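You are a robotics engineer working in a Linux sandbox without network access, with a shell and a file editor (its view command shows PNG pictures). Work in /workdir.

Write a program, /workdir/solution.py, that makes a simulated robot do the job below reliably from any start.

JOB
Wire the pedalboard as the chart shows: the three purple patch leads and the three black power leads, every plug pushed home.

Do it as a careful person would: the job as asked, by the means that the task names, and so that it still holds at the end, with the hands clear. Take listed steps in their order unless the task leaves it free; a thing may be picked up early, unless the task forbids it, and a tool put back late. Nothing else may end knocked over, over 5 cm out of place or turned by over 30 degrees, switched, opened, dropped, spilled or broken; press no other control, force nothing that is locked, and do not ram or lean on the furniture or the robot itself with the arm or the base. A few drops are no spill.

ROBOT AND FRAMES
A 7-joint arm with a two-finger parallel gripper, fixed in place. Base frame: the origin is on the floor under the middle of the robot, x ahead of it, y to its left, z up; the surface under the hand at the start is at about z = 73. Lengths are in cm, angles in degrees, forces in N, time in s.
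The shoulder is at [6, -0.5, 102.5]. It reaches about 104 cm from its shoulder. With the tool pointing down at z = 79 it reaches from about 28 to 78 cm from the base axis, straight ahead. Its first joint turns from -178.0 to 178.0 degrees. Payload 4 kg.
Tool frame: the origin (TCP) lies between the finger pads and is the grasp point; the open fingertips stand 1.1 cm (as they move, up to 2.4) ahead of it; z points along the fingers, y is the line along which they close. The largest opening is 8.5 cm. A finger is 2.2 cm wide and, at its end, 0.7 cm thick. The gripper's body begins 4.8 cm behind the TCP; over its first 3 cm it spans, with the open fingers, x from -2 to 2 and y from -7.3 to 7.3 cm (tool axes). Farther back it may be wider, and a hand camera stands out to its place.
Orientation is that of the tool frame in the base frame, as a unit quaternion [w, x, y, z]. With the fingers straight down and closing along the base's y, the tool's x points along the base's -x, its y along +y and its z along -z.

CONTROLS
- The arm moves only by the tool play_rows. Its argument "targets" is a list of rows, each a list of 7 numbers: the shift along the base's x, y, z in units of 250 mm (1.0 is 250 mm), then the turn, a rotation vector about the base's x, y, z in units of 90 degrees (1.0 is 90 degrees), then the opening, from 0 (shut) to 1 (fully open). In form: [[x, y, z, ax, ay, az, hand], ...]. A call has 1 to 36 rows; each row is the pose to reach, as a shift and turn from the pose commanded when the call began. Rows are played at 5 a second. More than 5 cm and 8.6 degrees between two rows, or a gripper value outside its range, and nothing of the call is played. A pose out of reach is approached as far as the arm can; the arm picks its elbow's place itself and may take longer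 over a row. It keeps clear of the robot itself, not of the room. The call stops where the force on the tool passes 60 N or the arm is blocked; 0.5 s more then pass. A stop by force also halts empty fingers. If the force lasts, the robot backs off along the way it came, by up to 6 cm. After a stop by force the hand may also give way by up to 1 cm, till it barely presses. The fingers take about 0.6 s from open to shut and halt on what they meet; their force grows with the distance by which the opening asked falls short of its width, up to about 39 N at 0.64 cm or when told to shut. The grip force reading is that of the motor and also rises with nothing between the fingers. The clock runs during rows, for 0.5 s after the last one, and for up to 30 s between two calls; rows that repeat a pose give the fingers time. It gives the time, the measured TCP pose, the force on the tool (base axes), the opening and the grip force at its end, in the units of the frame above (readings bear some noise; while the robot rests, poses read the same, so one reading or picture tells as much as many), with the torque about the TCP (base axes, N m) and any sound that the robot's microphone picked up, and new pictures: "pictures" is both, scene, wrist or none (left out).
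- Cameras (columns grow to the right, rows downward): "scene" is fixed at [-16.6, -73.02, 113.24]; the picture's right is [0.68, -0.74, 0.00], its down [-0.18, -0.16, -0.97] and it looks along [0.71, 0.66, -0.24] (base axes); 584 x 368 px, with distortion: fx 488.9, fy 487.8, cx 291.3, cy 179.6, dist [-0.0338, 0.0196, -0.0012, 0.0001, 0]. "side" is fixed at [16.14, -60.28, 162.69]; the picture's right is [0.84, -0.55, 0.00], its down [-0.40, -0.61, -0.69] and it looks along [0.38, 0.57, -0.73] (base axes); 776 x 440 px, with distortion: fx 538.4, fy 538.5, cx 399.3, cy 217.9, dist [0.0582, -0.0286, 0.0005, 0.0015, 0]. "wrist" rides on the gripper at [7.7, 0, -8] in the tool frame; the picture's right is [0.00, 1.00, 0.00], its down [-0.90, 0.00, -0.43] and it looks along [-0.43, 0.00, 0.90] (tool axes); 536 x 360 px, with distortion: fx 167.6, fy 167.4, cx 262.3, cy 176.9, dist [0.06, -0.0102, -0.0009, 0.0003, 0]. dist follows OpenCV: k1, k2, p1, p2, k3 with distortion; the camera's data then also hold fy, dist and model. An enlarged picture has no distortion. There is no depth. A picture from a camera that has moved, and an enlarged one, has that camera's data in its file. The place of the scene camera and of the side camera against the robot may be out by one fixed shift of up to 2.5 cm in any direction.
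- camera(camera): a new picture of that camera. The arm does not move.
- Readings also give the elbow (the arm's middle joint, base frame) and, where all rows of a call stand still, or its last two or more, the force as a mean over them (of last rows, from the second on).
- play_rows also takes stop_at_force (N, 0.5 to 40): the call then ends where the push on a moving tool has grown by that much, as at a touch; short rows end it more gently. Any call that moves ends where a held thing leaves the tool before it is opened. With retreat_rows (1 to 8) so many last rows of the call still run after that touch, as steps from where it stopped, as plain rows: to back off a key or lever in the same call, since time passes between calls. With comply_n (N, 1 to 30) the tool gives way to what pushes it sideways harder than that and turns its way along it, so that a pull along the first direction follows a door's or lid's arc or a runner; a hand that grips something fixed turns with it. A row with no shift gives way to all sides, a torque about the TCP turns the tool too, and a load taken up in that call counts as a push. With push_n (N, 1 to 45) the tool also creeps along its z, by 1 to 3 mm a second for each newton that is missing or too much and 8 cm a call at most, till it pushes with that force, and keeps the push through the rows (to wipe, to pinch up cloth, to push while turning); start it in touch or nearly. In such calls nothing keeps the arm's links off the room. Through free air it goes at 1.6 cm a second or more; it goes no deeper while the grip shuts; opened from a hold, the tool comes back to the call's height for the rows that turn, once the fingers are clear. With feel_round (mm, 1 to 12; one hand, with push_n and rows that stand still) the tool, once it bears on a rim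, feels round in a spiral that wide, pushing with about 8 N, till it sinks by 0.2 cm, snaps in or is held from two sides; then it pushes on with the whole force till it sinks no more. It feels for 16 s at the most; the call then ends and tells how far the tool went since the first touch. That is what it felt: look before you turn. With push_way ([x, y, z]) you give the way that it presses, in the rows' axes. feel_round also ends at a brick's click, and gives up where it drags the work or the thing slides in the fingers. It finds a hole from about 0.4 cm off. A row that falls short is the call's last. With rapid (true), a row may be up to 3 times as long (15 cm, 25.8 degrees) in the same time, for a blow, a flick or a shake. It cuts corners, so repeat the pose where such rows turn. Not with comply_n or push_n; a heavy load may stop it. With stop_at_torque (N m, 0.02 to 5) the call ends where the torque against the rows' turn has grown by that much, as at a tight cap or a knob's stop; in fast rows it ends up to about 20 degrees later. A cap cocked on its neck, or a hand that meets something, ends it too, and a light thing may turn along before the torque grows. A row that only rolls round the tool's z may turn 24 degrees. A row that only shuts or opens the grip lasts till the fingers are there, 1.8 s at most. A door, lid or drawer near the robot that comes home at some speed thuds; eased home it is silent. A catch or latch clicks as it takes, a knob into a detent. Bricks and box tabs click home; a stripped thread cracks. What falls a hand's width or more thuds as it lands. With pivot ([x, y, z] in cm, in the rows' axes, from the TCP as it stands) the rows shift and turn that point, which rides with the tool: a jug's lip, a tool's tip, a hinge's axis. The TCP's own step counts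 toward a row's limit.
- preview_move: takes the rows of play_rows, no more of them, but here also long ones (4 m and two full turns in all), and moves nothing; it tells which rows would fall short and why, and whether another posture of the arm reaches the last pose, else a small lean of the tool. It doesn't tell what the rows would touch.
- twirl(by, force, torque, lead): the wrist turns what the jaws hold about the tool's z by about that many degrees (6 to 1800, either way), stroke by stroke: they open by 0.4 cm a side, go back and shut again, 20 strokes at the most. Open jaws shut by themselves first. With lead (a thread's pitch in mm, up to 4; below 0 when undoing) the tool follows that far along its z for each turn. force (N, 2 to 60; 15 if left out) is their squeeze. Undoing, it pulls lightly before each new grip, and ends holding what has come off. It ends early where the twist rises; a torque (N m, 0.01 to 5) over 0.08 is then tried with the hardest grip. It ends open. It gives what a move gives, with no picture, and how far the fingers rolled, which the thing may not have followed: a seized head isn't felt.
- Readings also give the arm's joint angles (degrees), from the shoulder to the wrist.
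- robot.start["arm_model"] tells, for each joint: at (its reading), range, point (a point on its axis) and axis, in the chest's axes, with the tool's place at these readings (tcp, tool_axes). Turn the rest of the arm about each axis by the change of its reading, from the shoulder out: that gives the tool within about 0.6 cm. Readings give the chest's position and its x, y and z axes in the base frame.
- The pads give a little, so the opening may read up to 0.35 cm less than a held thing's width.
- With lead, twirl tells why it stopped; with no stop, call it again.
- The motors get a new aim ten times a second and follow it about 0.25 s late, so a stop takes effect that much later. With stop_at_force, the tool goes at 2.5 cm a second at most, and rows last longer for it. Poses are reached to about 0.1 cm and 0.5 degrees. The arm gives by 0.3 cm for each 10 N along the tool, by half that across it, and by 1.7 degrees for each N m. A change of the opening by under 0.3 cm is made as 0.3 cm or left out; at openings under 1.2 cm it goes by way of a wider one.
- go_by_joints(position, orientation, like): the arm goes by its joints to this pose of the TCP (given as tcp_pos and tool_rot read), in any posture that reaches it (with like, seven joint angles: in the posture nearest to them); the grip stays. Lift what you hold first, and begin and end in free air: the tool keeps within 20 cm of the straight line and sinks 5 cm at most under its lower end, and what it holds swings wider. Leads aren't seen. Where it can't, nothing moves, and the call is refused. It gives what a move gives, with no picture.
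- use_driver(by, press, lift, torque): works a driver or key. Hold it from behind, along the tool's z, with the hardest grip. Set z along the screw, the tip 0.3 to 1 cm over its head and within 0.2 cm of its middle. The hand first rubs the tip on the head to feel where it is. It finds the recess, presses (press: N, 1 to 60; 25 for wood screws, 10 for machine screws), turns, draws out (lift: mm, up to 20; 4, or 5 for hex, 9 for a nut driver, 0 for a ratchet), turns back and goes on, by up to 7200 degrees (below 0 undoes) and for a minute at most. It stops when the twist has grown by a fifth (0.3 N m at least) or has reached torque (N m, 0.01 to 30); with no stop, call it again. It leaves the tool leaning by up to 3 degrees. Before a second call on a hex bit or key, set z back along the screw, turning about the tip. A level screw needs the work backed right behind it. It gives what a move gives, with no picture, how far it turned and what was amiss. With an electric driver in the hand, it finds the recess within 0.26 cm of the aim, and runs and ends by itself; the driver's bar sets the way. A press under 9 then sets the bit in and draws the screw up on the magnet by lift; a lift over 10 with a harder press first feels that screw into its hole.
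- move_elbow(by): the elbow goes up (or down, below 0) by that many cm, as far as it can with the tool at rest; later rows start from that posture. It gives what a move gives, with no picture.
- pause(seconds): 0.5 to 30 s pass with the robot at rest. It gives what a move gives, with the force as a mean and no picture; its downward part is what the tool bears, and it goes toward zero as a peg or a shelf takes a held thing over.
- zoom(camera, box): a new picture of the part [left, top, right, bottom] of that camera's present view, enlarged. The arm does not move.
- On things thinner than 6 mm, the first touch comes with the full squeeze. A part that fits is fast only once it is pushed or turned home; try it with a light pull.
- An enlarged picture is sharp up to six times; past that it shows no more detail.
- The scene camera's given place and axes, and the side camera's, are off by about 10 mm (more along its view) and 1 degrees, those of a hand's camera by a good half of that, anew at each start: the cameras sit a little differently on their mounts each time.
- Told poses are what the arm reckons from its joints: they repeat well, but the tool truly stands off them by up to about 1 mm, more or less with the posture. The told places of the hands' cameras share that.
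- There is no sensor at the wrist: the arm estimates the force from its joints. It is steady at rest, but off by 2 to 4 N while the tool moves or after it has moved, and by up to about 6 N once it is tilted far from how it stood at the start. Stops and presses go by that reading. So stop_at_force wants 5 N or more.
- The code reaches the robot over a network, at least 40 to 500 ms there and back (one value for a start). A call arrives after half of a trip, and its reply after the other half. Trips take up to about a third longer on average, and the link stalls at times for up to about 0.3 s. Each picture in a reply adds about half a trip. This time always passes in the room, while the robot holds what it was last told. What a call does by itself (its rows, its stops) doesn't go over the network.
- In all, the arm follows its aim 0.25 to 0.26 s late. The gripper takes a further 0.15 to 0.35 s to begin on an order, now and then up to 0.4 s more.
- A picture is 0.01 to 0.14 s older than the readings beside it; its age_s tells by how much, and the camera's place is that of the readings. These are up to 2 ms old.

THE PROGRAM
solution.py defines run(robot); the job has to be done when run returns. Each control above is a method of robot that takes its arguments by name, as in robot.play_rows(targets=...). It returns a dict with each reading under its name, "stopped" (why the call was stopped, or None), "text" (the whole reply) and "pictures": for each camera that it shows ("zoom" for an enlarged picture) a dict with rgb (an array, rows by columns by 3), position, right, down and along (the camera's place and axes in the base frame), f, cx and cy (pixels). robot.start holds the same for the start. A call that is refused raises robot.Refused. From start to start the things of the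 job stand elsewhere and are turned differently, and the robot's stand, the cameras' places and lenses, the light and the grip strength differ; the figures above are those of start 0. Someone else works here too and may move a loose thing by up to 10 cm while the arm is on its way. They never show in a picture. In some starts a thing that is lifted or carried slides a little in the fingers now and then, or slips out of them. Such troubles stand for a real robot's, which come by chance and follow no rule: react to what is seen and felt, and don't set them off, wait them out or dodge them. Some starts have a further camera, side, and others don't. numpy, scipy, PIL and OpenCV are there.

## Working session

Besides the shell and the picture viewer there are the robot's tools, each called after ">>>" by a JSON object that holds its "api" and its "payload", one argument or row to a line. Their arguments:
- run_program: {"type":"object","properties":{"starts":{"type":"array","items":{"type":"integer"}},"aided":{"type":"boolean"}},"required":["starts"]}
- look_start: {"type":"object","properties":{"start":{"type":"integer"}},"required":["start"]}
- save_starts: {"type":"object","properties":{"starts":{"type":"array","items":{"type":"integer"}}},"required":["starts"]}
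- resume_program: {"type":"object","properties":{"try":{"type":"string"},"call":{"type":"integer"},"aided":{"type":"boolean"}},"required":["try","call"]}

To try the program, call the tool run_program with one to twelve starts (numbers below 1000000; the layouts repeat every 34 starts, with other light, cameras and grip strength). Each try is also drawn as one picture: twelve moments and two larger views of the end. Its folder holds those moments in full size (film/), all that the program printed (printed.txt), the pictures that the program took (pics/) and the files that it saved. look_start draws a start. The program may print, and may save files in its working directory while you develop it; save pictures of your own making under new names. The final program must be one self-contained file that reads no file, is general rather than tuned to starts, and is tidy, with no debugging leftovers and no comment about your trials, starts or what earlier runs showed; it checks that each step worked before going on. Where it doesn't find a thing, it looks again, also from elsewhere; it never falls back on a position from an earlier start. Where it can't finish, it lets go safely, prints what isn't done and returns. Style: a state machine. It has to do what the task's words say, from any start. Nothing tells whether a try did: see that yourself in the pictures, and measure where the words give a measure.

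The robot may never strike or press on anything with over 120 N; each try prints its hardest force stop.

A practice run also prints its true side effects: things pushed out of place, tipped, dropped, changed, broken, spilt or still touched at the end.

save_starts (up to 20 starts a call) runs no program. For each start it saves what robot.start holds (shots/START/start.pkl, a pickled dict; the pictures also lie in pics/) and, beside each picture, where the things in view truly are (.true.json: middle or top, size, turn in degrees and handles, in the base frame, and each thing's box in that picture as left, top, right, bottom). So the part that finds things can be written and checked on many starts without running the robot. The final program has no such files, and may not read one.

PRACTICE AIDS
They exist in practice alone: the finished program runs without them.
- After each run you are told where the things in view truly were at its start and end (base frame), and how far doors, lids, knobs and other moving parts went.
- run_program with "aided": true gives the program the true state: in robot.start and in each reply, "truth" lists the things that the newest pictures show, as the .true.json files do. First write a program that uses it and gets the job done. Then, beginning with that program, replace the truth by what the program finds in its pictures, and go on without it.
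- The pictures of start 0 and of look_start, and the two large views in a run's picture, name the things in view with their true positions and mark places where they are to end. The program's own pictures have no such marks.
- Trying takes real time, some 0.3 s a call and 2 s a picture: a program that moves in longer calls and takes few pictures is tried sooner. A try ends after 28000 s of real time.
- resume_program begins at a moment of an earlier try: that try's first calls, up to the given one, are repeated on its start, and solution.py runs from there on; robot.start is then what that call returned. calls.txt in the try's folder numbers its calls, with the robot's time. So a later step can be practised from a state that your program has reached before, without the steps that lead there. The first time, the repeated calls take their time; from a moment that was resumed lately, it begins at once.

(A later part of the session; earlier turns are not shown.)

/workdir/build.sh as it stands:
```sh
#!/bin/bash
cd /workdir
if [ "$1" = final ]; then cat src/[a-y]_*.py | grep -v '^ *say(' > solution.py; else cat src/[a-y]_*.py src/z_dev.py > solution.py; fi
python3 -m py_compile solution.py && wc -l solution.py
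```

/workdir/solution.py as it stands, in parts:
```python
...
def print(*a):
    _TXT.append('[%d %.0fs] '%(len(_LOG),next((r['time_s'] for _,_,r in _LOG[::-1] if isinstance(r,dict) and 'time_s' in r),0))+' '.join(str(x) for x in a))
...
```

```bash
cd /workdir && wc -l src/*.py && cat src/a_head.py src/f_job.py
```

```text
   46 src/a_head.py
  299 src/b_geo.py
  246 src/c_plug.py
  158 src/d_arm.py
  206 src/e_bench.py
  680 src/f_job.py
   34 src/z_dev.py
 1669 total
"""Wire the pedalboard: three purple patch leads and three black power leads.

The wrist camera finds the pedal row, its sockets and the loose plugs.  Each lead is lifted by
one plug till it hangs free and is laid down so that its other plug comes to lie on bare board;
then one plug after the other is pushed into its socket until it snaps home.

Lengths are in cm, angles in degrees, forces in N.  "Row" coordinates (u, v, h) start on the bare
board under the middle socket of the power supply: u points into the pedals, v to the left, h up.
The board's coordinates are those that the row has when it is first found.
"""
import contextlib
import copy
import dataclasses
import functools
import itertools
import math
from dataclasses import dataclass

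import cv2
import numpy as np
from scipy.optimize import least_squares
from scipy.spatial.transform import Rotation

# ---------------------------------------------------------------- the things of the job

SOCKETS = {
    "INPUT OUT": 18.87,
    "BOOST IN": 14.0, "BOOST 18V": 10.9, "BOOST OUT": 7.8,
    "POWER 9V": 3.1, "POWER 12V": 0.0, "POWER 18V": -3.1,
    "PHASER IN": -7.8, "PHASER 9V": -10.9, "PHASER OUT": -14.0,
    "REVERB IN": -18.4, "REVERB 12V": -21.5, "REVERB OUT": -24.6,
}
COLOURED_PEDALS = {"orange": 10.9, "green": -10.9, "blue": -21.5}
PEDAL_WIDTH, PEDAL_DEPTH, PEDAL_TOP = 9.3, 12.0, 6.7
SOCKET_HEIGHT = 4.42
CABLE_STUB, ARCH_LENGTH, ARCH_SPREAD = 2.0, 9.0, 4.5
BOARD_THICKNESS = 1.2
TABLE_HEIGHT = 72.9
BOARD_CORNERS = (-19.4, -45.0), (13.6, 40.3)
TABLE_CORNERS = (-21.0, -62.0), (48.0, 58.0)
PEDAL_CORNERS = (-0.6, -26.8), (12.6, 21.8)
APRON_CORNERS = (-8.5, -26.8), (0.0, 21.8)
LANDING_CORNERS = (-12.0, -42.0, 0.0), (0.0, 39.0, 0.0)
KNOB_CORNERS = (5.0, -26.0, 0.0), (11.8, 15.4, 8.7)
CHART_WIDTH, CHART_HEIGHT, CHART_SLOPE = 42.0, 30.0, 0.4

# ---------------------------------------------------------------- the job

@dataclass
class Link:
    """One line of the chart: the socket plugged first, the other, and to which side (1: left) the lead is laid out."""
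    kind: Kind
    first: str
    second: str
    side: int
    tries: int = 0

    @property
    def ends(self):
        return self.first, self.second


def chart_links():
    """The links in an order that leaves bare board beside each first socket for the lead's other plug."""
    return [Link(JACK, "PHASER IN", "BOOST OUT", 1), Link(POWER, "POWER 9V", "PHASER 9V", -1),
            Link(POWER, "POWER 12V", "REVERB 12V", -1), Link(JACK, "PHASER OUT", "REVERB IN", -1),
            Link(POWER, "BOOST 18V", "POWER 18V", 1), Link(JACK, "BOOST IN", "INPUT OUT", 1)]


LOOKOUTS = (45, 16, 20), (45, -10, 0), (30, 35, 45), (55, 10, 10), (35, 10, 20), (40, -30, -30)
LOOKOUT_HEIGHT = 116.0
WIDE_BOX = (97, 0, 427, 220)
CARRY_HEIGHT = 11.5
SIGHTING_GAP = 1.5
FACE_GIVE = 0.6
STUCK_DEPTH = 0.9
CATCH_DEPTH = 1.45
CAUGHT_FORCE = 6.5
MOST_TRIES = 20
MOST_TRIES_FOR_A_PLUG = 5
MOST_PUSHES = 5
MOST_INSPECTIONS = 4
MOST_REFUSALS = 8


class Job:
    """The state machine: each state is a method that returns the next one."""

    def __init__(self, robot):
        self.arm = Arm(robot)
        self.fix = np.zeros(6)
        self.first_pose = self.arm.pose
        self.lookouts = iter(LOOKOUTS)
        self.bench = None
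        self.landmark = None
        self.links = chart_links()
        self.link = None
        self.loose = []
        self.unused = []
        self.duds = []
        self.expected = None
        self.plug = None
        self.grasp = None
        self.stroke = None
        self.held = None
        self.idle_force = None
        self.trail = []
        self.disorder = False
        self.tries = 0
        self.failed_grasps = 0
        self.mark_gaps = {JACK: [], POWER: []}
        self.inspections = 0
        self.refusals = 0

    def run(self):
        state = self.find_board
        while state is not None:
            try:
                state = state()
            except self.arm.robot.Refused:
                self.refusals += 1
                state = self.recover if self.refusals <= MOST_REFUSALS else None
        plugged = self.bench.plugged if self.bench is not None else {}
        missing = [name for link in self.links for name in link.ends if name not in plugged]
        print(f"Not plugged: {', '.join(missing)}." if missing else "All six leads are plugged in.")

    # ---- the link in hand

    @property
    def row(self):
        return self.bench.row

    def open_ends(self, link):
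        return [name for name in link.ends if name not in self.bench.plugged]

    def root(self, link):
        """Where the cable of a lead with one plug home leaves that plug; else None."""
        home = [name for name in link.ends if name in self.bench.plugged]
        return self.bench.seated(link.kind, home[0]).at(link.kind.length) if len(home) == 1 else None

    @property
    def anchored(self):
        return self.root(self.link) is not None

    @property
    def socket(self):
        return self.open_ends(self.link)[0]

    # ---- moving and looking

    def over(self, u, v, h, yaw=0.0, lean=0.0):
        return pose_of(self.row.world([u, v, h]), self.row.yaw + yaw, lean)

    def raised(self, pose, height):
        return self.arm.within_reach(np.r_[pose[:2], max(pose[2], self.row.origin[2] + height), pose[3:]])

    def travel(self, pose):
        """Go to pose through free air, over whatever stands between."""
        outline = hand_outline(max(self.arm.opening, self.arm.width))
        for height in (0, 14, 22, 30, 38):
            stops = [self.raised(self.arm.aim, height), self.raised(pose, height), pose] if height else [pose]
            way = np.vstack([np.linspace(a, b, 12) for a, b in zip([self.arm.aim, *stops], stops)])[2:-2]
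            if min(self.bench.clearance(from_hand(step, outline)) for step in way) > 1.0:
                break
        if self.arm.move(*stops):
            return True
        self.arm.move(self.raised(self.arm.aim, 22))
        return self.arm.take_posture(self.raised(pose, 22)) and self.arm.move(pose)

    def carry(self, *stops, step=3.0):
        """Move the held plug, slowly and feeling for a pull once leads lie in disorder; False if lost or caught."""
        arm, guard = self.arm, {"stop_at_force": 12} if self.disorder else {}
        for leg in [[stop] for stop in stops] if self.disorder else [stops]:
            self.trail.append(arm.aim)
            arm.move(*leg, step=step, **guard)
            if arm.halted or arm.empty:
                return False
            self.trail += leg
        return True

    def box_around(self, *points):
        """The part of the wrist camera's view that spans these points, given in the hand's axes."""
        lens = View(self.arm.robot.start["pictures"]["wrist"], self.fix).in_hand(self.first_pose)
        pixels = lens.project(points)
        half = min(np.ptp(pixels[:, 1]) / 2, 85.0) * np.array([1.5, 1.0])
        middle = np.clip(pixels.mean(0), half, lens.rgb.shape[1::-1] - half)
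        return *(middle - half), *(middle + half)

    def sight(self, box, distance):
        """An enlarged picture, cut off above the fingers, with its colours."""
        view = View(self.arm.picture(box), self.fix)
        fingers = view.project(from_hand(self.arm.pose, [-1.3, 0.0, -FINGERTIP]))
        view.rgb = view.rgb[:max(int(fingers[1]), 100)]
        return view, plug_colours(view, distance)

    def look(self, point, distance, aside=np.zeros(3), breadth=None):
        """A sight of point from that distance and so far aside: a wide one, or one that spans breadth."""
        arm = self.arm
        outline = hand_outline(max(arm.opening, arm.width))
        stances = [(self.row.yaw, 0), *((arm.azimuth(point), lean) for lean in range(0, 55, 6))]
        for farther, (yaw, lean) in itertools.product((0, 5, 10), stances):
            pose = pose_of(point + aside, yaw, lean)
            pose[:3] = from_hand(pose, np.array([-0.1, 0.0, 1.0]) * (distance + farther) - CAMERA_SEAT)
            if arm.reaches(pose, spare=1.5) and self.bench.clearance(from_hand(pose, outline)) > 2.0:
                self.travel(pose)
                break
        local = (point - arm.pose[:3]) @ hand_axes(arm.pose)
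        box = WIDE_BOX if breadth is None else self.box_around(local - [breadth / 2, 0, 0], local + [breadth / 2, 0, 0])
        return self.sight(box, np.linalg.norm(local - CAMERA_SEAT))

    def search(self, point, distance=28.0):
        """Look around point and bring the list of loose plugs up to date."""
        sight = self.look(point, distance)
        self.bench.note_clutter(sight)
        view = sight[0]
        found = [plug for kind in (JACK, POWER) for plug in find_plugs(kind, sight, point, 30.0, self.bench.floor)
                 if self.bench.in_sight(plug.point, view) and (plug.score > 0.65 or not near(plug, self.duds, 1.5))]

        def in_plain_view(plug):
            return (np.linalg.norm(plug.point - point) < 0.7 * distance and self.bench.in_sight(plug.point, view)
                    and view.holds([plug.at(-0.5), plug.at(plug.kind.length + 0.5)]))

        def in_socket(plug):
            return any(np.linalg.norm(view.project(plug.point) - view.project(self.bench.seated(kind, name).point))
                       < 1.6 * view.focal[0] / distance for name, kind in self.bench.plugged.items())

        kept = [old for old in self.loose if not in_plain_view(old) and not near(old, found, 2.0)]
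        self.loose = kept + [plug for plug in found if not in_socket(plug)]

    def search_everywhere(self):
        for u, v in ((-9, -24), (10, -34), (23, -32), (-9, -2), (-9, 22), (10, 30), (24, 28)):
            self.search(self.row.world([u, v, 0.0]))

    def in_hand(self):
        """A picture through the jaws, and the marks of the held plug in it."""
        self.arm.settle()
        view = View(self.arm.picture(self.box_around((-4.2, 0.0, -1.7), (9.0, 0.0, -1.7))), self.fix)
        return view, marks_in_hand(self.held, (view.in_hand(self.arm.pose), plug_colours(view, 12.0, 0.03)))

    def held_square(self):
        """Whether the plug just gripped lies in the jaws as planned; notes its tilt and how its marks appear."""
        view, marks = self.in_hand()
        gap = marks[1, 0] - marks[0, 0]
        if self.held.kind is JACK and clear_marks(marks)[0]:
            self.held = nose_tilted(self.held, view.in_hand(self.arm.pose), marks[0, 0])
        say("   gripped %.2f d%.2f y%.2f (%.1f %.1f)" % (marks[0, 0], gap, marks[1, 1], *marks[:, 2]), self.arm.width, "TILT %.1f" % self.held.pitch if self.held.pitch else "")
        if clear_marks(marks).all() and abs(gap) < 0.25 and self.plug.pitch == self.held.pitch == 0:
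            self.mark_gaps[self.held.kind].append(gap)
        return np.abs(marks[clear_marks(marks), 0]).min(initial=1.0) < 0.7

    def gripping(self):
        return abs(self.arm.width - (2 * self.link.kind.radius - 0.1)) < 0.22

    # ---- getting to know the bench

    def find_board(self):
        """Look for the pedal row from the lookouts not yet tried."""
        arm = self.arm
        arm.move(pose_of([*arm.aim[:2], max(arm.aim[2], LOOKOUT_HEIGHT)], arm.aim[3]))
        arm.turn_wrist_over()
        for x, y, yaw in self.lookouts:
            lookout = arm.within_reach(pose_of([x, y, LOOKOUT_HEIGHT], yaw))
            if arm.joints[5] < 0 and arm.move(lookout) or arm.take_posture(lookout):
                row, score = find_row(View(arm.picture()), TABLE_HEIGHT + BOARD_THICKNESS)
                if score > 0.5:
                    self.bench = Bench(row)
                    return self.feel_board
        return self.finish

    def feel_board(self):
        """Touch the bare board with the shut fingers to learn its height."""
        self.arm.opening = 0.0
        row, score = find_row(self.overview(), self.row.origin[2])
        if score > 0.5:
            self.bench = Bench(row)
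        self.bench.note_clutter(self.look(self.row.world([-8.0, -3.0, 0.0]), 28.0))
        spots = self.row.world([(u, v, 0.0) for u in (-6, -9) for v in (-3, 2, -9, 8)])
        spot = spots[np.argmax(np.minimum(self.bench.room(spots), 3.5))]
        self.arm.move(pose_of(spot + 9 * UP, self.row.yaw), pose_of(spot + (FINGERTIP + 1.5) * UP, self.row.yaw))
        touched = not self.arm.move(self.arm.shifted(-3.0 * UP), step=0.25, stop_at_force=7)
        self.row.origin[2] = self.arm.pose[2] - FINGERTIP - 0.05
        self.arm.move(self.arm.shifted(6 * UP))
        return self.survey_row if touched else self.find_board

    def survey_row(self):
        """Sight the sockets from several sides; this also tells how the camera sits on the hand."""
        self.arm.opening = FULL_OPENING
        for back in (0.0, 2.0):
            pictures = []
            for u, v, h, yaw in ((-6, 13, 9, 0), (-4, 3, 9, -40), (-10, -3, 14, 0), (-4, -9, 9, 40), (-6, -19, 9, 0)):
                self.arm.move(self.over(u - back, v, h + back, yaw))
                pictures.append(self.arm.picture((112, 130, 412, 330)))
            survey = survey_sockets(pictures, self.row, self.fix)
            if survey is not None:
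                self.fix, row, sides = survey
                self.bench = Bench(row, sides)
                say("row", np.round(self.row.origin, 2), round(self.row.yaw, 1), np.round(self.fix, 2))
                return self.survey_leads
        return self.find_board

    def overview(self):
        self.travel(self.arm.within_reach(self.over(4, -4, 30)))
        return View(self.arm.picture(), self.fix)

    def follow_row(self):
        """Look whether the board has been moved, and follow it."""
        for _ in range(2):
            row, score = track_row(*self.landmark, self.overview(), self.row)
            moved = max(np.linalg.norm(row.origin - self.row.origin), abs(row.yaw - self.row.yaw))
            say("   follow %.2f" % score, np.round(self.row.local(row.origin)[:2], 2), round(row.yaw - self.row.yaw, 2))
            if score > 0.7:
                self.bench.row = row
            if moved < 1.0:
                break

    def sight_chart(self):
        self.travel(self.arm.within_reach(self.over(2, -4, 30, lean=30)))
        self.bench.chart = find_chart(View(self.arm.picture(WIDE_BOX), self.fix), self.row) or self.bench.chart

    def survey_leads(self):
        """Note how the row looks from above, and find the chart and the loose plugs."""
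        self.arm.opening = 3.0
        self.landmark = self.overview(), copy.deepcopy(self.row)
        self.sight_chart()
        self.search_everywhere()
        say("chart", np.round(self.row.local(self.bench.chart.origin)), "plugs", *["%s%d,%d" % (p.kind.colour[0], *np.round(self.row.local(p.point)[:2])) for p in self.loose])
        return self.choose_link

    # ---- choosing and taking a plug

    def choose_link(self):
        """Turn to the next link that is not yet made."""
< truncated lines 341-455 >
...ies there."""
        self.arm.opening = self.grasp.opening
        if not self.travel(self.grasp.hover):
            self.failed_grasps += 1
            say("   hover not reached")
            return self.choose_plug
        view = View(self.arm.picture(self.box_around((-7.0, 0.0, -8.7), (7.0, 0.0, -8.7))), self.fix)
        again = fit_plug(self.plug, [(view, plug_colours(view, 19.0))])
        if again.score < 0.3 or np.linalg.norm(again.point - self.plug.point) > 0.5:
            self.failed_grasps += 1
            say("   moved", round(again.score, 2), np.round(again.point - self.plug.point, 2))
            return self.choose_plug
        self.idle_force = self.arm.force
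        self.arm.move(self.grasp.pose + 0.2 * (self.grasp.hover - self.grasp.pose))
        return self.grip

    def grip(self):
        """Shut the jaws on the plug and check the hold."""
        arm, grasp = self.arm, self.grasp
        arm.move(grasp.pose, step=0.5, stop_at_force=12)
        short = (grasp.pose[:3] - arm.pose[:3]) @ hand_axes(arm.pose)
        if np.linalg.norm(short) < 0.5:
            arm.set_opening(0.0)
        say("   grasp", grasp.true, np.round([wrap(grasp.pose[3] - self.plug.yaw), *grasp.pose[4:]]), "short %.2f" % short[2], "width", arm.width)
        self.held = dataclasses.replace(grasp.held, point=grasp.held.point + short * UP)
        if not self.gripping() or grasp.true and not self.held_square():
            self.held = None
            self.failed_grasps += 1
            arm.set_opening(grasp.opening)
            arm.move(grasp.hover)
            return self.choose_plug
        return self.lift

    def lift(self):
        """Raise the plug, and feel whether it has caught on another cable."""
        hover, self.trail = self.grasp.hover, []
        for stop in (hover, self.raised(hover, CARRY_HEIGHT + 1)):
            if not self.carry(stop) or np.linalg.norm(self.arm.force - self.idle_force) > CAUGHT_FORCE:
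                return self.put_back
        if not self.grasp.true:
            return self.put_down
        return self.bring if self.anchored else self.lay_out

    def put_down(self):
        """Lay the held plug on bare board, where it can be taken true."""
        arm = self.arm
        if not self.carry(self.raised(arm.aim, CARRY_HEIGHT + 1)):
            return self.put_back
        self.bench.note_clutter(self.sight(WIDE_BOX, 22.0))
        pose, lying = plan_rest(self.held, arm, self.bench, self.root(self.link))
        start = plan_run_up(pose, lying, arm, self.bench, self.root(self.link))
        say("   put down", np.round(self.row.local(lying.point)), round(wrap(lying.yaw - self.row.yaw)), "back %.0f" % np.linalg.norm((start - pose)[:2]))
        if not self.carry(self.raised(start, CARRY_HEIGHT + 1), start, pose + np.r_[1.5 * UP, 0, 0, 0], step=2.5):
            return self.put_back
        arm.move(pose, step=0.5, stop_at_force=10)
        arm.set_opening(2.8)
        arm.move(self.raised(arm.aim, CARRY_HEIGHT))
        self.held, self.expected, self.failed_grasps = None, lying.point, 0
        return self.choose_plug

    def put_back(self):
        """Take a plug whose lead is caught back the way it came, and let go of it."""
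        arm, self.disorder = self.arm, True
        if arm.empty:
            return self.lost
        say("   caught", arm.force)
        arm.move(*self.trail[::-1], step=2.0, stop_at_force=20)
        arm.set_opening(self.grasp.opening)
        arm.move(np.r_[from_hand(arm.aim, 9 * UP), arm.aim[3:]])
        self.held, self.expected = None, self.plug.point
        self.failed_grasps += 1
        return self.choose_plug

    def lost(self):
        """The plug has left the jaws."""
        say("   lost", self.arm.width)
        self.expected = self.row.world([*self.row.local(self.arm.pose[:3])[:2] - [5.0, 0.0], 0.0])
        self.held, self.failed_grasps = None, 0
        self.arm.opening = 0.0
        self.arm.move(self.raised(self.arm.aim, 16))
        return self.choose_plug

    # ---- carrying it and pushing it home

    def before_socket(self, gap):
        """The pose that holds the plug's tip that far before the socket."""
        pose = pose_of(np.zeros(3), self.row.yaw, -self.held.pitch)
        pose[:3] = self.bench.socket(self.socket) - gap * heading(self.row.yaw) - from_hand(pose, self.held.at(0))
        return pose

    def lay_out(self):
        """Lift the lead till it hangs, and lower it toward its socket so that the free plug lies on bare board."""
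        arm, kind, board = self.arm, self.link.kind, self.bench.board
        end = self.raised(self.before_socket(SIGHTING_GAP), CARRY_HEIGHT)
        hang = kind.cable + kind.length - 0.5
        first, last = self.row.local(arm.aim[:3]), self.row.local(end[:3])
        landing = self.row.world([-11.0, last[1] + self.link.side * (hang - 10.0), 0.0])
        landing = self.row.local(board.world(np.clip(board.local(landing), *LANDING_CORNERS)))
        above = np.array([landing[0] + 6.0, landing[1], hang + 1.0])
        turned = arm.aim[3] - self.row.yaw
        stops = [self.over(*first[:2], height, turned) for height in (20.0, hang + 7)]
        stops += [self.over(above[0], first[1], hang + 7, turned / 2), self.over(*above[:2], hang + 7)]
        if not self.carry(*map(arm.within_reach, stops)):
            return self.put_back
        arm.play([arm.aim] * 4)
        self.loose = [plug for plug in self.loose if not near(plug, [self.plug], 6.0)]
        self.unused = [plug for plug in self.loose if self.partner(plug)]
        arc = [self.over(*(above + (last - above) * [math.sin(angle), math.sin(angle), 1 - math.cos(angle)]))
               for angle in np.linspace(0, math.pi / 2, 10)]
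        self.expected = self.row.world(landing - [0, 5 * self.link.side, 0])
        return self.plug_in if self.carry(*map(arm.within_reach, arc[:-1]), end, step=2.0) else self.put_back

    def bring(self):
        """Carry the second plug over the leads already in place."""
        stops = self.arm.aim, self.before_socket(SIGHTING_GAP)
        return self.plug_in if self.carry(*(self.raised(stop, CARRY_HEIGHT) for stop in stops)) else self.put_back

    def sight_socket(self, view):
        """Bring the row's place up to date by the socket seen through the jaws; False if it is not seen."""
        side = self.bench.sides[self.socket]
        spots = spot_sockets(view, self.row, side, side, 0.9) or spot_sockets(view, self.row, side, side, 0.35, 0.33)
        if not spots:
            say("   NO SOCKET")
            return False
        ray, socket = self.row.world(spots[0]) - view.position, self.bench.socket(self.socket)
        shift = view.position + ray * (socket[2] - view.position[2]) / ray[2] - socket
        say("   socket", np.round(shift @ turn("z", self.row.yaw), 2)[:2])
        self.row.origin = self.row.origin + shift
        return True

    def line_up(self):
        """Bring the plug before its socket and sight both through the jaws; False if it is not fit to be pushed."""
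        if not self.gripping() or not self.arm.move(self.before_socket(SIGHTING_GAP), step=1.0, stop_at_force=18):
            return False
        view, marks = self.in_hand()
        marks[1, 0] -= np.median(self.mark_gaps[self.held.kind] or 0.0)
        say("   in hand %.2f d%.2f y%.2f (%.1f %.1f)" % (marks[0, 0], marks[1, 0] - marks[0, 0], marks[1, 1], *marks[:, 2]), self.arm.width)
        held = slipped(self.held, marks)
        if held is None or not self.gripping():
            return False
        self.held = held
        return -0.4 < held.point[0] < 0.8 and abs(held.pitch) < 14 and (self.sight_socket(view) or self.tries > 1)

    def plug_in(self):
        """Push the plug into its socket; after a miss try higher or lower, whichever lets it in deeper."""
        arm, depths, notch = self.arm, {}, 0
        while len(depths) < MOST_PUSHES and self.line_up():
            home, depths[notch] = self.push_home(0.16 * notch)
            if home:
                self.bench.plugged[self.socket] = self.link.kind
                self.held, self.tries, self.failed_grasps = None, 0, 0
                arm.set_opening(arm.width + 0.7)
                arm.move(self.raised(arm.aim, CARRY_HEIGHT + 2), step=3.0)
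                return self.choose_plug
            best = max(depths, key=lambda tried: depths[tried] - 0.06 * abs(tried))
            untried = [other for other in range(3, -4, -1) if other not in depths]
            notch = min(untried, key=lambda other: abs(other - best))
        return self.put_down

    def push_home(self, upward):
        """Feel the plug in, then push harder and rock it till it snaps home; gives whether it did, and how deep."""
        arm, kind = self.arm, self.link.kind
        ahead, face = np.r_[heading(self.row.yaw), 0, 0, 0], self.before_socket(0.0) + np.r_[upward * UP, 0, 0, 0]
        if not arm.move(face - 0.6 * ahead):
            return False, -1.0
        rest, arm.sounds = arm.force.copy(), ""
        depth = -0.55
        for touch in (9, 15):
            arm.play([face + ahead * step for step in np.arange(depth + 0.25, kind.depth, 0.25)], stop_at_force=touch)
            depth = (arm.pose - face) @ ahead
            say("   stop %.2f" % depth, touch)
            if not FACE_GIVE < depth < kind.depth - CATCH_DEPTH:
                break
        hardest = 16.0 if self.link.tries < 6 else 24.0
        for lead in np.arange(0.55, 1.6, 0.2) if depth >= kind.depth - CATCH_DEPTH else ():
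            way = kind.depth + lead - (arm.aim - face) @ ahead
            arm.play([arm.aim + ahead * step for step in np.linspace(0, way, 2 + int(4 * abs(way)))])
            depth, push = (arm.pose - face) @ ahead, (rest - arm.force) @ ahead[:3]
            say("   press %.2f %.0f %.0f" % (depth, push, arm.force[2] - rest[2]), arm.sounds.strip())
            if "snap" in arm.sounds or push > hardest or depth > kind.depth + 0.6:
                break
        for _ in range(4):
            if "snap" not in arm.sounds and STUCK_DEPTH < depth < kind.depth + 0.3:
                self.rock(face + depth * ahead, depth)
                depth = (arm.pose - face) @ ahead
                say("   rock %.2f" % depth, arm.sounds.strip())
        home = "snap" in arm.sounds
        arm.play([arm.aim - ahead * ((arm.aim - arm.pose) @ ahead - 0.1)])
        if not home:
            say("   MISS")
            arm.move(face - SIGHTING_GAP * ahead, step=0.6)
        return home, depth

    def rock(self, straight, depth):
        """Push on a plug that sticks at that pose and depth while rocking it about the socket's mouth."""
        mouth = self.held.at(depth)
        goal = from_hand(straight, mouth) + min(1.15, self.link.kind.depth + 0.9 - depth) * heading(self.row.yaw)
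        poses = [straight + [0, 0, 0, 0, lean, 0] for lean in (0, 0, 0, 2, 4, 4, 2, 0, -2, -4, -4, -2, 0, 2, 1, 0, 0)]
        self.arm.play([np.r_[goal - hand_axes(pose) @ mouth, pose[3:]] for pose in poses])

    # ---- the end

    def see_seated(self, names, aside):
        """For those of the named sockets whose plug is seen, how far it stands out beyond its place."""
        middle = np.mean([self.bench.socket(name) for name in names], 0) - 2.0 * heading(self.row.yaw)
        sight = self.look(middle, 20.0, aside * heading(self.row.yaw + 90), breadth=14.0)
        gaps = {}
        for name in names:
            seated = self.bench.seated(self.bench.plugged[name], name)
            guesses = [dataclasses.replace(seated, point=seated.point - out * seated.axis)
                       for out in np.arange(0.0, seated.kind.depth, 0.7)]
            seen = max((fit_plug(guess, [sight]) for guess in guesses), key=lambda plug: plug.score)
            out, sideways, _ = self.row.local(seated.point) - self.row.local(seen.point)
            say("   seat", name, "%.2f %.2f %.2f" % (out, sideways, seen.score))
            if seen.score > 0.45 and abs(sideways) < 0.6:
                gaps[name] = out
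        return gaps

    def inspect(self):
        """Look at every plug in its socket once more, and see to any that has come loose."""
        plugged, gaps = self.bench.plugged, {}
        for aside, (right, left) in itertools.product((0.0, 6.0, -6.0), ((5.0, 30.0), (-9.0, 5.0), (-30.0, -9.0))):
            names = [name for name in plugged if name not in gaps and right < SOCKETS[name] < left]
            if names:
                gaps.update(self.see_seated(names, aside))
        self.inspections += 1
        usual = np.median(list(gaps.values()) or 0.0)
        loose = [name for name in gaps if gaps[name] - usual > 0.4]
        gone = [name for name in plugged if name not in gaps]
        last = self.inspections >= MOST_INSPECTIONS
        for name in gone + loose * last:
            del plugged[name]
        if last or not (gone or loose):
            return self.finish
        if not loose:
            return self.choose_link
        self.link = next(link for link in self.links if loose[0] in link.ends)
        return functools.partial(self.draw_out, loose[0], gaps[loose[0]])

    def draw_out(self, name, gap=0.0):
        """Take the plug that stands by gap out of that socket in hand again."""
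        arm, kind = self.arm, self.link.kind
        self.plug, self.tries = self.bench.seated(kind, name), 0
        held = Plug(kind, (0.7 - FINGERTIP) * UP, 0.0)
        pose = pose_of(self.plug.point - gap * self.plug.axis - held.point, self.row.yaw)
        self.grasp = Grasp(pose, 2 * kind.radius + 0.7, held, True)
        arm.opening = self.grasp.opening
        if self.travel(self.raised(pose, CARRY_HEIGHT)) and arm.move(pose, step=0.5, stop_at_force=12):
            arm.set_opening(0.0)
        say("   draw out", name, arm.width)
        if arm.empty or self.gripping():
            del self.bench.plugged[name]
        if not self.gripping():
            arm.set_opening(self.grasp.opening)
            arm.move(self.raised(arm.aim, CARRY_HEIGHT))
            return self.choose_plug
        arm.move(arm.shifted(-(kind.depth + 1.0) * self.plug.axis), step=0.3)
        self.held, self.trail = held, []
        return self.bring if self.anchored else self.lay_out

    def recover(self):
        """Go on after the robot has refused a call, or give up when that keeps happening."""
        self.arm.aim = self.arm.pose
        if self.refusals > MOST_REFUSALS - 2:
            return self.finish
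        if self.held is not None:
            return self.put_down
        return self.find_board if self.link is None else self.choose_link

    def finish(self):
        """Let go of any plug where it touches down, and draw the hand clear."""
        if self.held is not None:
            self.arm.move(np.r_[self.arm.aim[:2], self.row.origin[2], self.arm.aim[3:]], step=0.5, stop_at_force=7)
            self.arm.set_opening(3.0)
        if self.bench is not None:
            self.arm.move(self.raised(self.arm.aim, 28))


def run(robot):
    Job(robot).run()
```

```bash
cd /workdir && sed -n 290,415p src/f_job.py
```

```text
        self.link, self.expected, self.tries, self.failed_grasps = waiting[0], None, 0, 0
        return self.choose_plug

    def partner(self, plug):
        """The other plug of a lead that still lies folded."""
        return next((other for other in self.loose if other is not plug and near(plug, [other], 5.5)
                     and abs(wrap(other.yaw - plug.yaw)) < 20), None)

    def tethered(self, plug, link):
        """Whether plug may be the loose end of that link's lead, when its other end is plugged in."""
        root = self.root(link)
        return (link.kind is plug.kind and root is not None and not near(plug, self.unused, 1.5)
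                and np.linalg.norm(plug.at(link.kind.length) - root) < link.kind.cable + 2.0)

    def best_plug(self):
        """The loose plug that suits the next socket best, or None."""
        plugs = [plug for plug in self.loose if plug.kind is self.link.kind]
        if self.anchored:
            plugs = [plug for plug in plugs if self.tethered(plug, self.link)]
        else:
            plugs = [plug for plug in plugs
                     if self.partner(plug) or not any(self.tethered(plug, link) for link in self.links)]

        def cost(plug):
            partner = self.partner(plug)
            doubt = 40 * max(0.0, 0.65 - plug.score) + 30 * sum(near(plug, [dud], 1.5) for dud in self.duds)
            doubt += 25 * (not self.anchored and self.bench.under_cables(plug.point))
            if self.expected is not None:
                return doubt + np.linalg.norm(plug.point - self.expected) + 30 * (self.anchored and partner is not None)
            outward = heading(plug.yaw + 90 * self.link.side)
            wrong_hand = partner is not None and (partner.point - plug.point) @ outward < 0
            return (doubt + np.linalg.norm(plug.point - self.row.world([-12.0, 0.0, 0.0])) + 6 * wrong_hand
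                    + 25 * (not self.bench.on_board(plug.point)))

        return min(plugs, key=cost, default=None)

    def choose_plug(self):
        """Pick the plug for the next socket, from a fresh look at where it should be."""
        if not self.open_ends(self.link) or self.link.tries >= MOST_TRIES:
            return self.choose_link
        self.link.tries += 1
        self.tries += 1
        self.arm.raise_elbow()
        if self.tries > 1:
            self.follow_row()
        if self.anchored and self.tries > MOST_TRIES_FOR_A_PLUG:
            return self.start_over
        known = self.best_plug()
        spot = self.expected if self.expected is not None else known and known.point
        if spot is not None:
            if self.row.local(spot)[0] > PEDAL_DEPTH:
                self.sight_chart()
            self.search(spot)
        if self.best_plug() is None or near(self.best_plug(), self.duds, 1.5):
            self.search_everywhere()
        self.plug = self.best_plug()
        if self.plug is None:
            self.duds.clear()
            return self.choose_plug
        return self.measure_plug

    def measure_plug(self):
        """Fix the plug in space from both its sides, and plan the grasp."""
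        across = 6.0 * heading(self.plug.yaw + 90)
        sights = [self.look(self.plug.point, 22.0, aside, breadth=15.0) for aside in (across, -across)]
        level = fit_plug(self.plug, sights)
        free = fit_plug(level, sights, free=True)
        propped = free.score > level.score + 0.13 and free.point[2] > level.point[2] and not self.partner(self.plug)
        plug = free if propped else level
        say(self.socket, "plug", np.round(self.row.local(level.point), 1), round(wrap(plug.yaw - self.row.yaw)), "free %.2f %.0f score %.2f %.2f" % (free.point[2] - level.point[2], free.pitch, level.score, free.score), "PROPPED" * (plug is free))
        if not any(shows(plug, sight) for sight in sights):
            self.duds.append(self.plug)
            self.loose.remove(self.plug)
            return self.choose_plug
        if self.anchored and self.bench.under_cables(plug.point):
            return self.start_over
        self.grasp = plan_grasp(plug, sights, self.arm, self.bench, self.failed_grasps)
        awkward = self.grasp is None or self.failed_grasps > 1 and not self.grasp.true
        partner = self.partner(self.plug)
        in_front = (partner is not None and self.tries < 5
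                    and (partner.point - plug.point) @ heading(self.arm.azimuth(plug.point)) < -2.0)
        self.stroke = plan_rake(plug, self.arm, self.bench) if awkward and not in_front else None
        if self.grasp is None and self.stroke is None or awkward and in_front:
            say("   no grasp")
            self.expected = (partner or plug).point
            if partner is None and not self.anchored:
                self.duds.append(self.plug)
            return self.choose_plug
        self.loose.remove(self.plug)
        self.plug, self.expected = plug, plug.point
        return self.approach if self.stroke is None else self.rake

    def start_over(self):
        """The lead's free plug cannot be had where it lies: draw its other one and begin at the other socket."""
        link, free, self.disorder = self.link, self.socket, True
        link.first, link.second = free, next(name for name in link.ends if name != free)
        return self.draw_out(link.second)

    def rake(self):
        """Draw a plug that the jaws cannot take where it lies nearer with the fingertips."""
        arm, (hover, start, end) = self.arm, self.stroke
        say("   rake", np.round(start[3:] - [self.plug.yaw, 0, 0]), np.round(self.row.local(end[:3])))
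        arm.opening = RAKE_OPENING
        if self.travel(hover):
            if arm.move(start, step=0.5, stop_at_force=12):
                arm.move(end, step=0.5, stop_at_force=15)
                self.expected, self.failed_grasps = self.plug.point + (arm.pose - start)[:3], 0
            arm.move(arm.shifted((hover - start)[:3] * [-0.2, -0.2, 1.3]))
        return self.choose_plug

    def approach(self):
        """Hover over the plug and make sure that it still lies there."""
        self.arm.opening = self.grasp.opening
        if not self.travel(self.grasp.hover):
            self.failed_grasps += 1
            say("   hover not reached")
            return self.choose_plug
        view = View(self.arm.picture(self.box_around((-7.0, 0.0, -8.7), (7.0, 0.0, -8.7))), self.fix)
        again = fit_plug(self.plug, [(view, plug_colours(view, 19.0))])
        if again.score < 0.3 or np.linalg.norm(again.point - self.plug.point) > 0.5:
            self.failed_grasps += 1
            say("   moved", round(again.score, 2), np.round(again.point - self.plug.point, 2))
            return self.choose_plug
        self.idle_force = self.arm.force
        self.arm.move(self.grasp.pose + 0.2 * (self.grasp.hover - self.grasp.pose))
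        return self.grip
```

```bash
cd /workdir && ls runs | tail -15; sed -n '/^c18[0-9]/,/^c27[0-9]/p' runs/031_start224421/notes.txt | cut -c1-150 | head -90
```

```text
028_start40803
029_start40803
030_start20401
031_start132612
031_start142813
031_start153014
031_start163215
031_start173416
031_start183617
031_start193818
031_start204019
031_start214220
031_start224421
031_start234622
031_start244823
```

```bash
cd /workdir && grep -n "POWER 12V plug" runs/031_start224421/notes.txt | head; awk 'NR>=45 && NR<=110' runs/031_start224421/notes.txt | cut -c1-130
```

```text
35:[163 293s] POWER 12V plug [  7.8 -33.5   0.6] 0 free 0.10 3 score 0.71 0.72 
39:[185 331s] POWER 12V plug [ -4.9 -28.2   0.6] 6 free 0.43 -3 score 0.50 0.63 PROPPED
69:[252 437s] POWER 12V plug [-10.3  10.6   0.6] 2 free 0.30 -8 score 0.57 0.77 PROPPED
[203 366s]    press 0.49 19 6 
[204 367s]    MISS
[208 372s]    in hand 0.06 d-0.02 y0.04 (0.7 1.2) 1.12
[208 372s]    socket [0.04 0.05]
[210 375s]    stop 0.09 9
[211 377s]    press 0.48 18 8 
[212 378s]    MISS
[216 382s]    in hand 0.02 d-0.07 y-0.03 (0.9 1.1) 1.12
[216 382s]    socket [-0.   -0.01]
[218 386s]    stop 0.23 9
[219 388s]    press 0.46 21 6 
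[220 389s]    MISS
[224 393s]    in hand 0.01 d-0.11 y-0.00 (0.8 1.2) 1.12
[224 393s]    socket [-0.02  0.03]
[226 396s]    stop 0.02 9
[227 399s]    press 0.28 22 3 
[228 400s]    MISS
[232 404s]    in hand 0.19 d-0.30 y-0.03 (0.7 1.2) 1.12
[232 404s]    socket [ 0.11 -0.04]
[234 407s]    stop 0.34 9
[235 409s]    press 0.46 21 4 
[236 410s]    MISS
[239 414s]    put down [-10.  11.   1.] 0 back 11
[246 429s]    follow 1.00 [-0.03 -0.03] -0.03
[252 437s] POWER 12V plug [-10.3  10.6   0.6] 2 free 0.30 -8 score 0.57 0.77 PROPPED
[257 445s]    grasp True [ 0. -8.  0.] short -0.01 width 1.12
[259 446s]    gripped 0.01 d-0.18 y-0.04 (0.8 0.7) 1.12 
[267 468s]    in hand 0.06 d0.01 y-0.02 (0.7 1.2) 1.12
[267 468s]    socket [0.04 0.05]
[269 472s]    stop 0.44 9
[270 473s]    press 1.02 10 2 snap
[279 486s] REVERB 12V plug [-10.5 -19.1   0.6] -64 free -0.02 -2 score 0.91 0.92 
[284 495s]    grasp True [0. 0. 0.] short -0.09 width 1.09
[286 496s]    gripped 0.09 d-0.23 y0.02 (0.7 0.8) 1.09 
[292 508s]    in hand 0.09 d0.07 y-0.04 (0.8 1.1) 1.12
[292 508s]    socket [ 0.02 -0.03]
[294 511s]    stop 0.45 9
[295 512s]    press 1.13 8 0 snap
[305 528s] PHASER OUT plug [ 5.4 32.5  0.7] 0 free 0.09 1 score 1.12 1.13 
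[310 536s]    grasp True [0. 0. 0.] short 0.01 width 1.29
[312 537s]    gripped -0.10 d0.02 y-0.02 (0.8 1.2) 1.29 
[321 562s]    in hand -0.08 d0.13 y0.00 (0.9 1.1) 1.29
[321 562s]    socket [-0.   -0.03]
[323 567s]    stop 1.81 9
[324 570s]    press 2.83 15 4 
[325 570s]    press 3.12 14 4 snap
[334 583s] REVERB IN plug [-12.5 -28.8   0.7] -60 free 0.12 1 score 1.09 1.11 
[339 592s]    grasp True [0. 0. 0.] short -0.00 width 1.29
[341 593s]    gripped -0.05 d-0.08 y0.03 (0.9 1.2) 1.29 
[347 605s]    in hand -0.07 d0.08 y0.00 (0.8 1.1) 1.29
[347 605s]    socket [0. 0.]
[349 609s]    stop 1.92 9
[350 612s]    press 2.98 10 2 snap
[360 626s] BOOST 18V plug [ 21.4 -29.2  -0.6] 102 free 0.03 -6 score 0.80 0.84 
[361 629s] !! None ['out of reach, approached as far as the arm can: row 6 (row 6: joint 4 at its end (1 is at the shoulder); shor
[368 647s]    grasp False [ 35. -32.   0.] short -0.01 width 1.12
[372 651s]    put down [ -4. -36.   1.] 62 back 11
[378 667s]    follow 1.00 [-0.03  0.  ] 0.0
[384 675s] BOOST 18V plug [ -5.  -35.8   0.6] 120 free 0.18 5 score 0.73 0.76 
[389 688s]    grasp True [0. 0. 0.] short -0.01 width 1.12
[391 689s]    gripped 0.59 d-0.14 y0.21 (0.7 0.5) 1.12 
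[400 718s]    in hand 0.56 d-0.16 y-0.02 (0.8 1.1) 1.09
[400 718s]    socket [0.01 0.01]
[402 721s]    stop 0.10 9
[403 723s]    press 1.04 12 2 snap
[413 737s] POWER 18V plug [-10.4  29.2   0.6] 75 free 0.00 -3 score 0.75 0.75 
```

```bash
cd /workdir && ./build.sh final && awk 'length>120' solution.py; python3 -m pyflakes solution.py 2>&1 | head; python3 - <<'E'
import ast,re,collections
src=open('solution.py').read()
t=ast.parse(src)
names=collections.Counter(re.findall(r'[A-Za-z_][A-Za-z_0-9]*',src))
for n in ast.walk(t):
    if isinstance(n,(ast.FunctionDef,ast.ClassDef)) and names[n.name]<2 and not n.name.startswith('__'): print('unused',n.name)
    if isinstance(n,ast.Name) and isinstance(n.ctx,ast.Store) and names[n.id]<2: print('unused var',n.id,n.lineno)
    if isinstance(n,ast.Attribute) and isinstance(n.ctx,ast.Store) and names[n.attr]<2: print('unused attr',n.attr,n.lineno)
for f in ast.walk(t):
    if isinstance(f,ast.FunctionDef):
        st={n.id for n in ast.walk(f) if isinstance(n,ast.Name) and isinstance(n.ctx,ast.Store)}|{a.arg for a in f.args.args}
        ld={n.id for n in ast.walk(f) if isinstance(n,ast.Name) and isinstance(n.ctx,ast.Load)}
        u=st-ld-{'_','self'}
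        if u: print(f.name,u)
E
grep -n "open(\|say\|truth\|pickle\|print(" solution.py; sed -n 1,330p solution.py | sed -n 46,330p
```

```text
1613 solution.py
python3.13: No module named pyflakes
1034:        print(f"Not plugged: {', '.join(missing)}." if missing else "All six leads are plugged in.")

# ---------------------------------------------------------------- geometry

UP = np.array([0.0, 0.0, 1.0])


def turn(axis, degrees):
    return Rotation.from_euler(axis, degrees, degrees=True).as_matrix()


def heading(yaw):
    return np.array([math.cos(math.radians(yaw)), math.sin(math.radians(yaw)), 0.0])


def bearing(vector):
    return math.degrees(math.atan2(vector[1], vector[0]))


def wrap(degrees):
    return (degrees + 180.0) % 360.0 - 180.0


def unit(vector):
    return vector / np.linalg.norm(vector, axis=-1, keepdims=True)


def ramp(values, zero, one):
    return np.clip((values - zero) / (one - zero), 0.0, 1.0)


def pose_of(position, yaw, lean=0.0, roll=0.0):
    """A pose of the hand: the camera looks toward yaw, lean swings the fingertips that way, roll to the left."""
    return np.array([*position, yaw, lean, roll], float)


def hand_axes(pose):
    """The hand's own axes: ahead (away from the camera), left, and up from the fingertips."""
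    return Rotation.from_euler("ZYX", [pose[3], -pose[4], pose[5]], degrees=True).as_matrix()


def pose_with(position, axes, yaw):
    """The pose with those axes, its yaw counted near the given one."""
    angles = Rotation.from_matrix(axes).as_euler("ZYX", degrees=True)
    return pose_of(position, yaw + wrap(angles[0] - yaw), -angles[1], angles[2])


def from_hand(pose, points):
    return np.asarray(points, float) @ hand_axes(pose).T + pose[:3]


def placed(points, poses, height):
    """The points of a level frame at that height, for each of its poses (x, y, yaw)."""
    turns = Rotation.from_euler("z", poses[:, 2:], degrees=True).as_matrix().transpose(0, 2, 1)
    return points @ turns + np.c_[poses[:, :2], np.full(len(poses), height)][:, None]


def box_distance(points, low, high):
    return np.maximum(np.subtract(low, points), np.subtract(points, high)).max(-1)


@dataclass
class Frame:
    """A level frame: its origin and the direction of its first axis."""
    origin: np.ndarray
    yaw: float

    def world(self, points):
        return np.asarray(points, float) @ turn("z", self.yaw).T + self.origin

    def local(self, points):
        return (np.asarray(points, float) - self.origin) @ turn("z", self.yaw)


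# ---------------------------------------------------------------- pictures

class View:
    """One picture with its camera, corrected by fix (shift and turn in the camera's own axes)."""

    def __init__(self, picture, fix=np.zeros(6)):
        self.rgb = picture["rgb"]
        told = np.array([picture["right"], picture["down"], picture["along"]], float)
        self.position = np.asarray(picture["position"], float) + fix[:3] @ told
        self.axes = Rotation.from_rotvec(fix[3:], degrees=True).as_matrix().T @ told
        self.focal = np.array([picture["f"], picture.get("fy", picture["f"])], float)
        self.centre = np.array([picture["cx"], picture["cy"]], float)
        self.dist = np.asarray(picture.get("dist", np.zeros(5)), float)

    def in_hand(self, pose):
        """The same view in the axes of a hand at that pose."""
        view = copy.copy(self)
        view.position, view.axes = (self.position - pose[:3]) @ hand_axes(pose), self.axes @ hand_axes(pose)
        return view

    def project(self, points):
        """Pixels of points; far outside the picture for those that the lens cannot see."""
        local = (np.asarray(points, float) - self.position) @ self.axes.T
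        flat = local[..., :2] / np.maximum(local[..., 2:], 1e-3)
        x, y = flat[..., 0], flat[..., 1]
        square = x * x + y * y
        if self.dist.any():
            k1, k2, p1, p2, k3 = self.dist
            gain = 1 + square * (k1 + square * (k2 + square * k3))
            flat = np.stack([x * gain + 2 * p1 * x * y + p2 * (square + 2 * x * x),
                             y * gain + p1 * (square + 2 * y * y) + 2 * p2 * x * y], -1)
        return np.where(square[..., None] < 4.5, flat * self.focal + self.centre, -1e4)

    def holds(self, points):
        return box_distance(self.project(points), (0, 0), self.rgb.shape[1::-1]).max() < 0

    def sample(self, image, points):
        """Values of image at a two-dimensional array of points; zero outside the picture."""
        pixels = self.project(points).astype(np.float32)
        return cv2.remap(image, pixels[..., 0], pixels[..., 1], cv2.INTER_LINEAR)


def grid(first, second, third):
    """Points of a plane: two of the arguments are ranges, the other is a number."""
    return np.stack(np.meshgrid(first, second, third, indexing="ij"), -1).squeeze()


def pedal_colours(rgb):
    """How orange, green and blue each pixel is."""
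    hue, saturation, value = cv2.split(cv2.cvtColor(rgb.astype(np.float32) / 255, cv2.COLOR_RGB2HSV))
    lit = ramp(value, 0.1, 0.2)
    bands = {"orange": (26, 20, 0.55), "green": (130, 45, 0.3), "blue": (214, 22, 0.4)}
    masks = {name: lit * ramp(np.abs(hue - middle), spread, 0.7 * spread) * ramp(saturation, least, least + 0.12)
             for name, (middle, spread, least) in bands.items()}
    return {name: cv2.GaussianBlur(mask, (0, 0), 1.0) for name, mask in masks.items()}


def peaks(score, least, spacing):
    """Local maxima of score above least, best first, as (row, column) with fractions."""
    tops = (score >= cv2.dilate(score, np.ones((spacing, spacing)))) & (score > least)
    tops[[0, -1]] = tops[:, [0, -1]] = False
    found = []
    for i, j in sorted(zip(*np.nonzero(tops)), key=lambda at: -score[at]):
        shift = [0.5 * (a - b) / (a + b - 2 * score[i, j] - 1e-9)
                 for a, b in ((score[i - 1, j], score[i + 1, j]), (score[i, j - 1], score[i, j + 1]))]
        if all(max(abs(i - a), abs(j - b)) > spacing / 2 for a, b in found):
            found.append((i + shift[0], j + shift[1]))
    return found


def climb(score, start, steps, shrinks=6):
    """The best place near start, by ever smaller steps along the rows of steps."""
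    pattern = np.array(list(itertools.product((0, -1, 1), repeat=len(steps)))) @ np.asarray(steps, float)
    for _ in range(60):
        scores = score(start + pattern)
        best = int(np.argmax(scores))
        start = start + pattern[best]
        if best == 0:
            pattern, shrinks = pattern * 0.55, shrinks - 1
            if shrinks == 0:
                break
    return start, float(scores[best])


# ---------------------------------------------------------------- finding the pedal row

def row_score(view, colours, poses, board_z):
    """How well the coloured pedal tops match the picture at each pose (x, y, yaw): 1 is perfect."""
    half, depth = PEDAL_WIDTH / 2, PEDAL_DEPTH
    inside = grid(np.linspace(0.5, depth - 0.5, 8), np.linspace(0.5 - half, half - 0.5, 7), PEDAL_TOP).reshape(-1, 3)
    around = [(u, v, PEDAL_TOP) for u in np.linspace(1, depth - 1, 6) for v in (-half - 0.7, half + 0.7)]
    around += [(depth + 0.7, v, PEDAL_TOP) for v in np.linspace(1 - half, half - 1, 5)]
    ahead = [(u, v, h) for u, h in ((-0.7, PEDAL_TOP), (-0.7, 1.5)) for v in np.linspace(1 - half, half - 1, 5)]
    model = np.vstack([inside, around, ahead])
    scores = []
    for name, middle in COLOURED_PEDALS.items():
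        values = view.sample(colours[name], placed(model + [0, middle, 0], poses, board_z))
        spill = np.hstack([values[:, len(inside):-10], np.minimum(values[:, -10:-5], values[:, -5:])])
        scores.append(values[:, :len(inside)].mean(1) - 0.6 * spill.mean(1))
    return np.mean(scores, 0)


def find_row(view, board_z):
    """The frame of the pedal row by the colours of the pedals' tops, and how well they match."""
    colours = pedal_colours(view.rgb)
    plane = grid(np.arange(0.0, 100.0), np.arange(-70.0, 90.0), board_z + PEDAL_TOP)
    green = cv2.blur(view.sample(colours["green"], plane), (9, 9))
    best, best_score = None, 0.0
    for i, j in peaks(green, 0.25, 9)[:4]:
        middle = plane[round(i), round(j)]
        poses = np.array([[*(middle - turn("z", yaw) @ [PEDAL_DEPTH / 2, COLOURED_PEDALS["green"], 0])[:2], yaw]
                          for yaw in np.arange(-90.0, 91.0, 4.0)])
        pose = poses[np.argmax(row_score(view, colours, poses, board_z))]
        for step in (1.0, 0.5, 0.25, 0.12):
            steps = np.arange(-2, 3) * step
            poses = pose + grid(steps, steps, steps * 2).reshape(-1, 3)
            scores = row_score(view, colours, poses, board_z)
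            pose = poses[np.argmax(scores)]
        if scores.max() > best_score:
            best, best_score = Frame(np.array([pose[0], pose[1], board_z]), pose[2]), float(scores.max())
    return best, best_score


def track_row(then, was, now, guess):
    """The row's frame in the view now, by matching the pedals' tops to the view then, in which it was known."""
    (front, right), (back, left) = PEDAL_CORNERS
    tops = grid(np.arange(front + 0.8, back - 0.6, 0.3), np.arange(right + 1, left - 1, 0.3), PEDAL_TOP).reshape(-1, 3)
    height = was.origin[2]

    def looks(view, poses):
        values = view.sample(cv2.GaussianBlur(view.rgb.astype(np.float32), (0, 0), 1.0), placed(tops, poses, height))
        return unit((values - values.mean(1, keepdims=True)).reshape(len(poses), -1) + 1e-6)

    known = looks(then, np.array([[*was.origin[:2], was.yaw]]))[0]
    fits = [climb(lambda poses: looks(now, poses) @ known, np.r_[row.origin[:2], row.yaw], np.diag([0.5, 0.5, 1.0]))
            for row in (guess, find_row(now, height)[0] or guess)]
    pose, score = max(fits, key=lambda fit: fit[1])
    return Frame(np.r_[pose[:2], height], pose[2]), score


def roundness(image, scale):
    """For each pixel, the share of the contrast around it that lies in rings centred on it."""
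    image = np.sqrt(image.astype(np.float32) + 4)
    reach = int(0.6 * scale) + 1
    radius = np.hypot(*np.mgrid[-reach:reach + 1, -reach:reach + 1]).astype(np.float32) / scale
    rings = [np.clip(1 - np.abs(radius - r) / 0.05, 0, 1) * (radius <= 0.6) for r in np.arange(0, 0.61, 0.05)]
    disc = sum(rings)

    def mean(values, kernel):
        return cv2.filter2D(values, -1, (kernel / kernel.sum()).astype(np.float32))

    level = mean(image, disc)
    total = (mean(image * image, disc) - level ** 2).sum(2)
    in_rings = sum((mean(image, ring) - level) ** 2 * (ring.sum() / disc.sum()) for ring in rings).sum(2)
    return in_rings / (total + 0.15)


def spot_sockets(view, row, left, right, slack, least=0.62):
    """Round openings on the pedals' faces between v = left and right, in row coordinates."""
    scale = 30
    heights = SOCKET_HEIGHT + np.arange(-slack - 0.7, slack + 0.7, 1 / scale)
    sides = np.arange(right - slack - 0.7, left + slack + 0.7, 1 / scale)
    face = view.sample(view.rgb, row.world(grid(0.0, sides, heights)))
    spots = [np.array([0.0, sides[0] + i / scale, heights[0] + j / scale])
             for i, j in peaks(roundness(face, scale), least, scale)]
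    return [s for s in spots if abs(s[2] - SOCKET_HEIGHT) < slack and right - slack < s[1] < left + slack]


def match_sockets(spots, sides, slack):
    """The spot for each socket's index, by the least common shift that lines most of the spots up with sockets."""
    offsets = [(index, spot, spot - [0.0, side, SOCKET_HEIGHT]) for spot in spots for index, side in enumerate(sides)]
    shifts = sorted((offset for _, _, offset in offsets if abs(offset[1]) < slack), key=np.linalg.norm)
    return max(({index: spot for index, spot, offset in offsets[::-1] if np.linalg.norm(offset - shift) < 1.0}
                for shift in shifts), key=len, default={})


def survey_sockets(pictures, row, fix):
    """Fit the camera's seat on its mount, the row's place and each socket's place along it; None if too few show."""
    nominal = np.array(list(SOCKETS.values()))
    sides = nominal
    for slack in (3.0, 1.0, 0.5):
        sightings = []
        for picture in pictures:
            view = View(picture, fix)
            seen = match_sockets(spot_sockets(view, row, sides.max(), sides.min(), slack), sides, slack)
            if len(seen) > 1:
                sightings.append((picture, list(seen), view.project(row.world(list(seen.values())))))
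        if sum(len(indices) for _, indices, _ in sightings) < 15:
            return None

        def unpack(x):
            return x[:6], Frame(np.array([x[6], x[7], row.origin[2]]), x[8]), nominal + x[9:]

        def misfit(x):
            new_fix, new_row, new_sides = unpack(x)
            points = new_row.world([(0.0, v, SOCKET_HEIGHT) for v in new_sides])
            errors = []
            for picture, indices, pixels in sightings:
                view = View(picture, new_fix)
                distance = np.linalg.norm(points[indices] - view.position, axis=1, keepdims=True)
                errors.append(((view.project(points[indices]) - pixels) * distance / view.focal).ravel() / 0.04)
            return np.concatenate([new_fix / 0.5, x[9:] / 0.15, *errors])

        fit = least_squares(misfit, np.r_[fix, row.origin[:2], row.yaw, sides - nominal], loss="soft_l1")
        fix, row, sides = unpack(fit.x)
    return fix, row, dict(zip(SOCKETS, sides))


def find_chart(view, row):
    """The frame at the middle of the chart's foot, by its white edges against the table."""
    white = cv2.GaussianBlur(view.rgb.min(2).astype(np.float32), (0, 0), 1.5)
    half = CHART_WIDTH / 2
```

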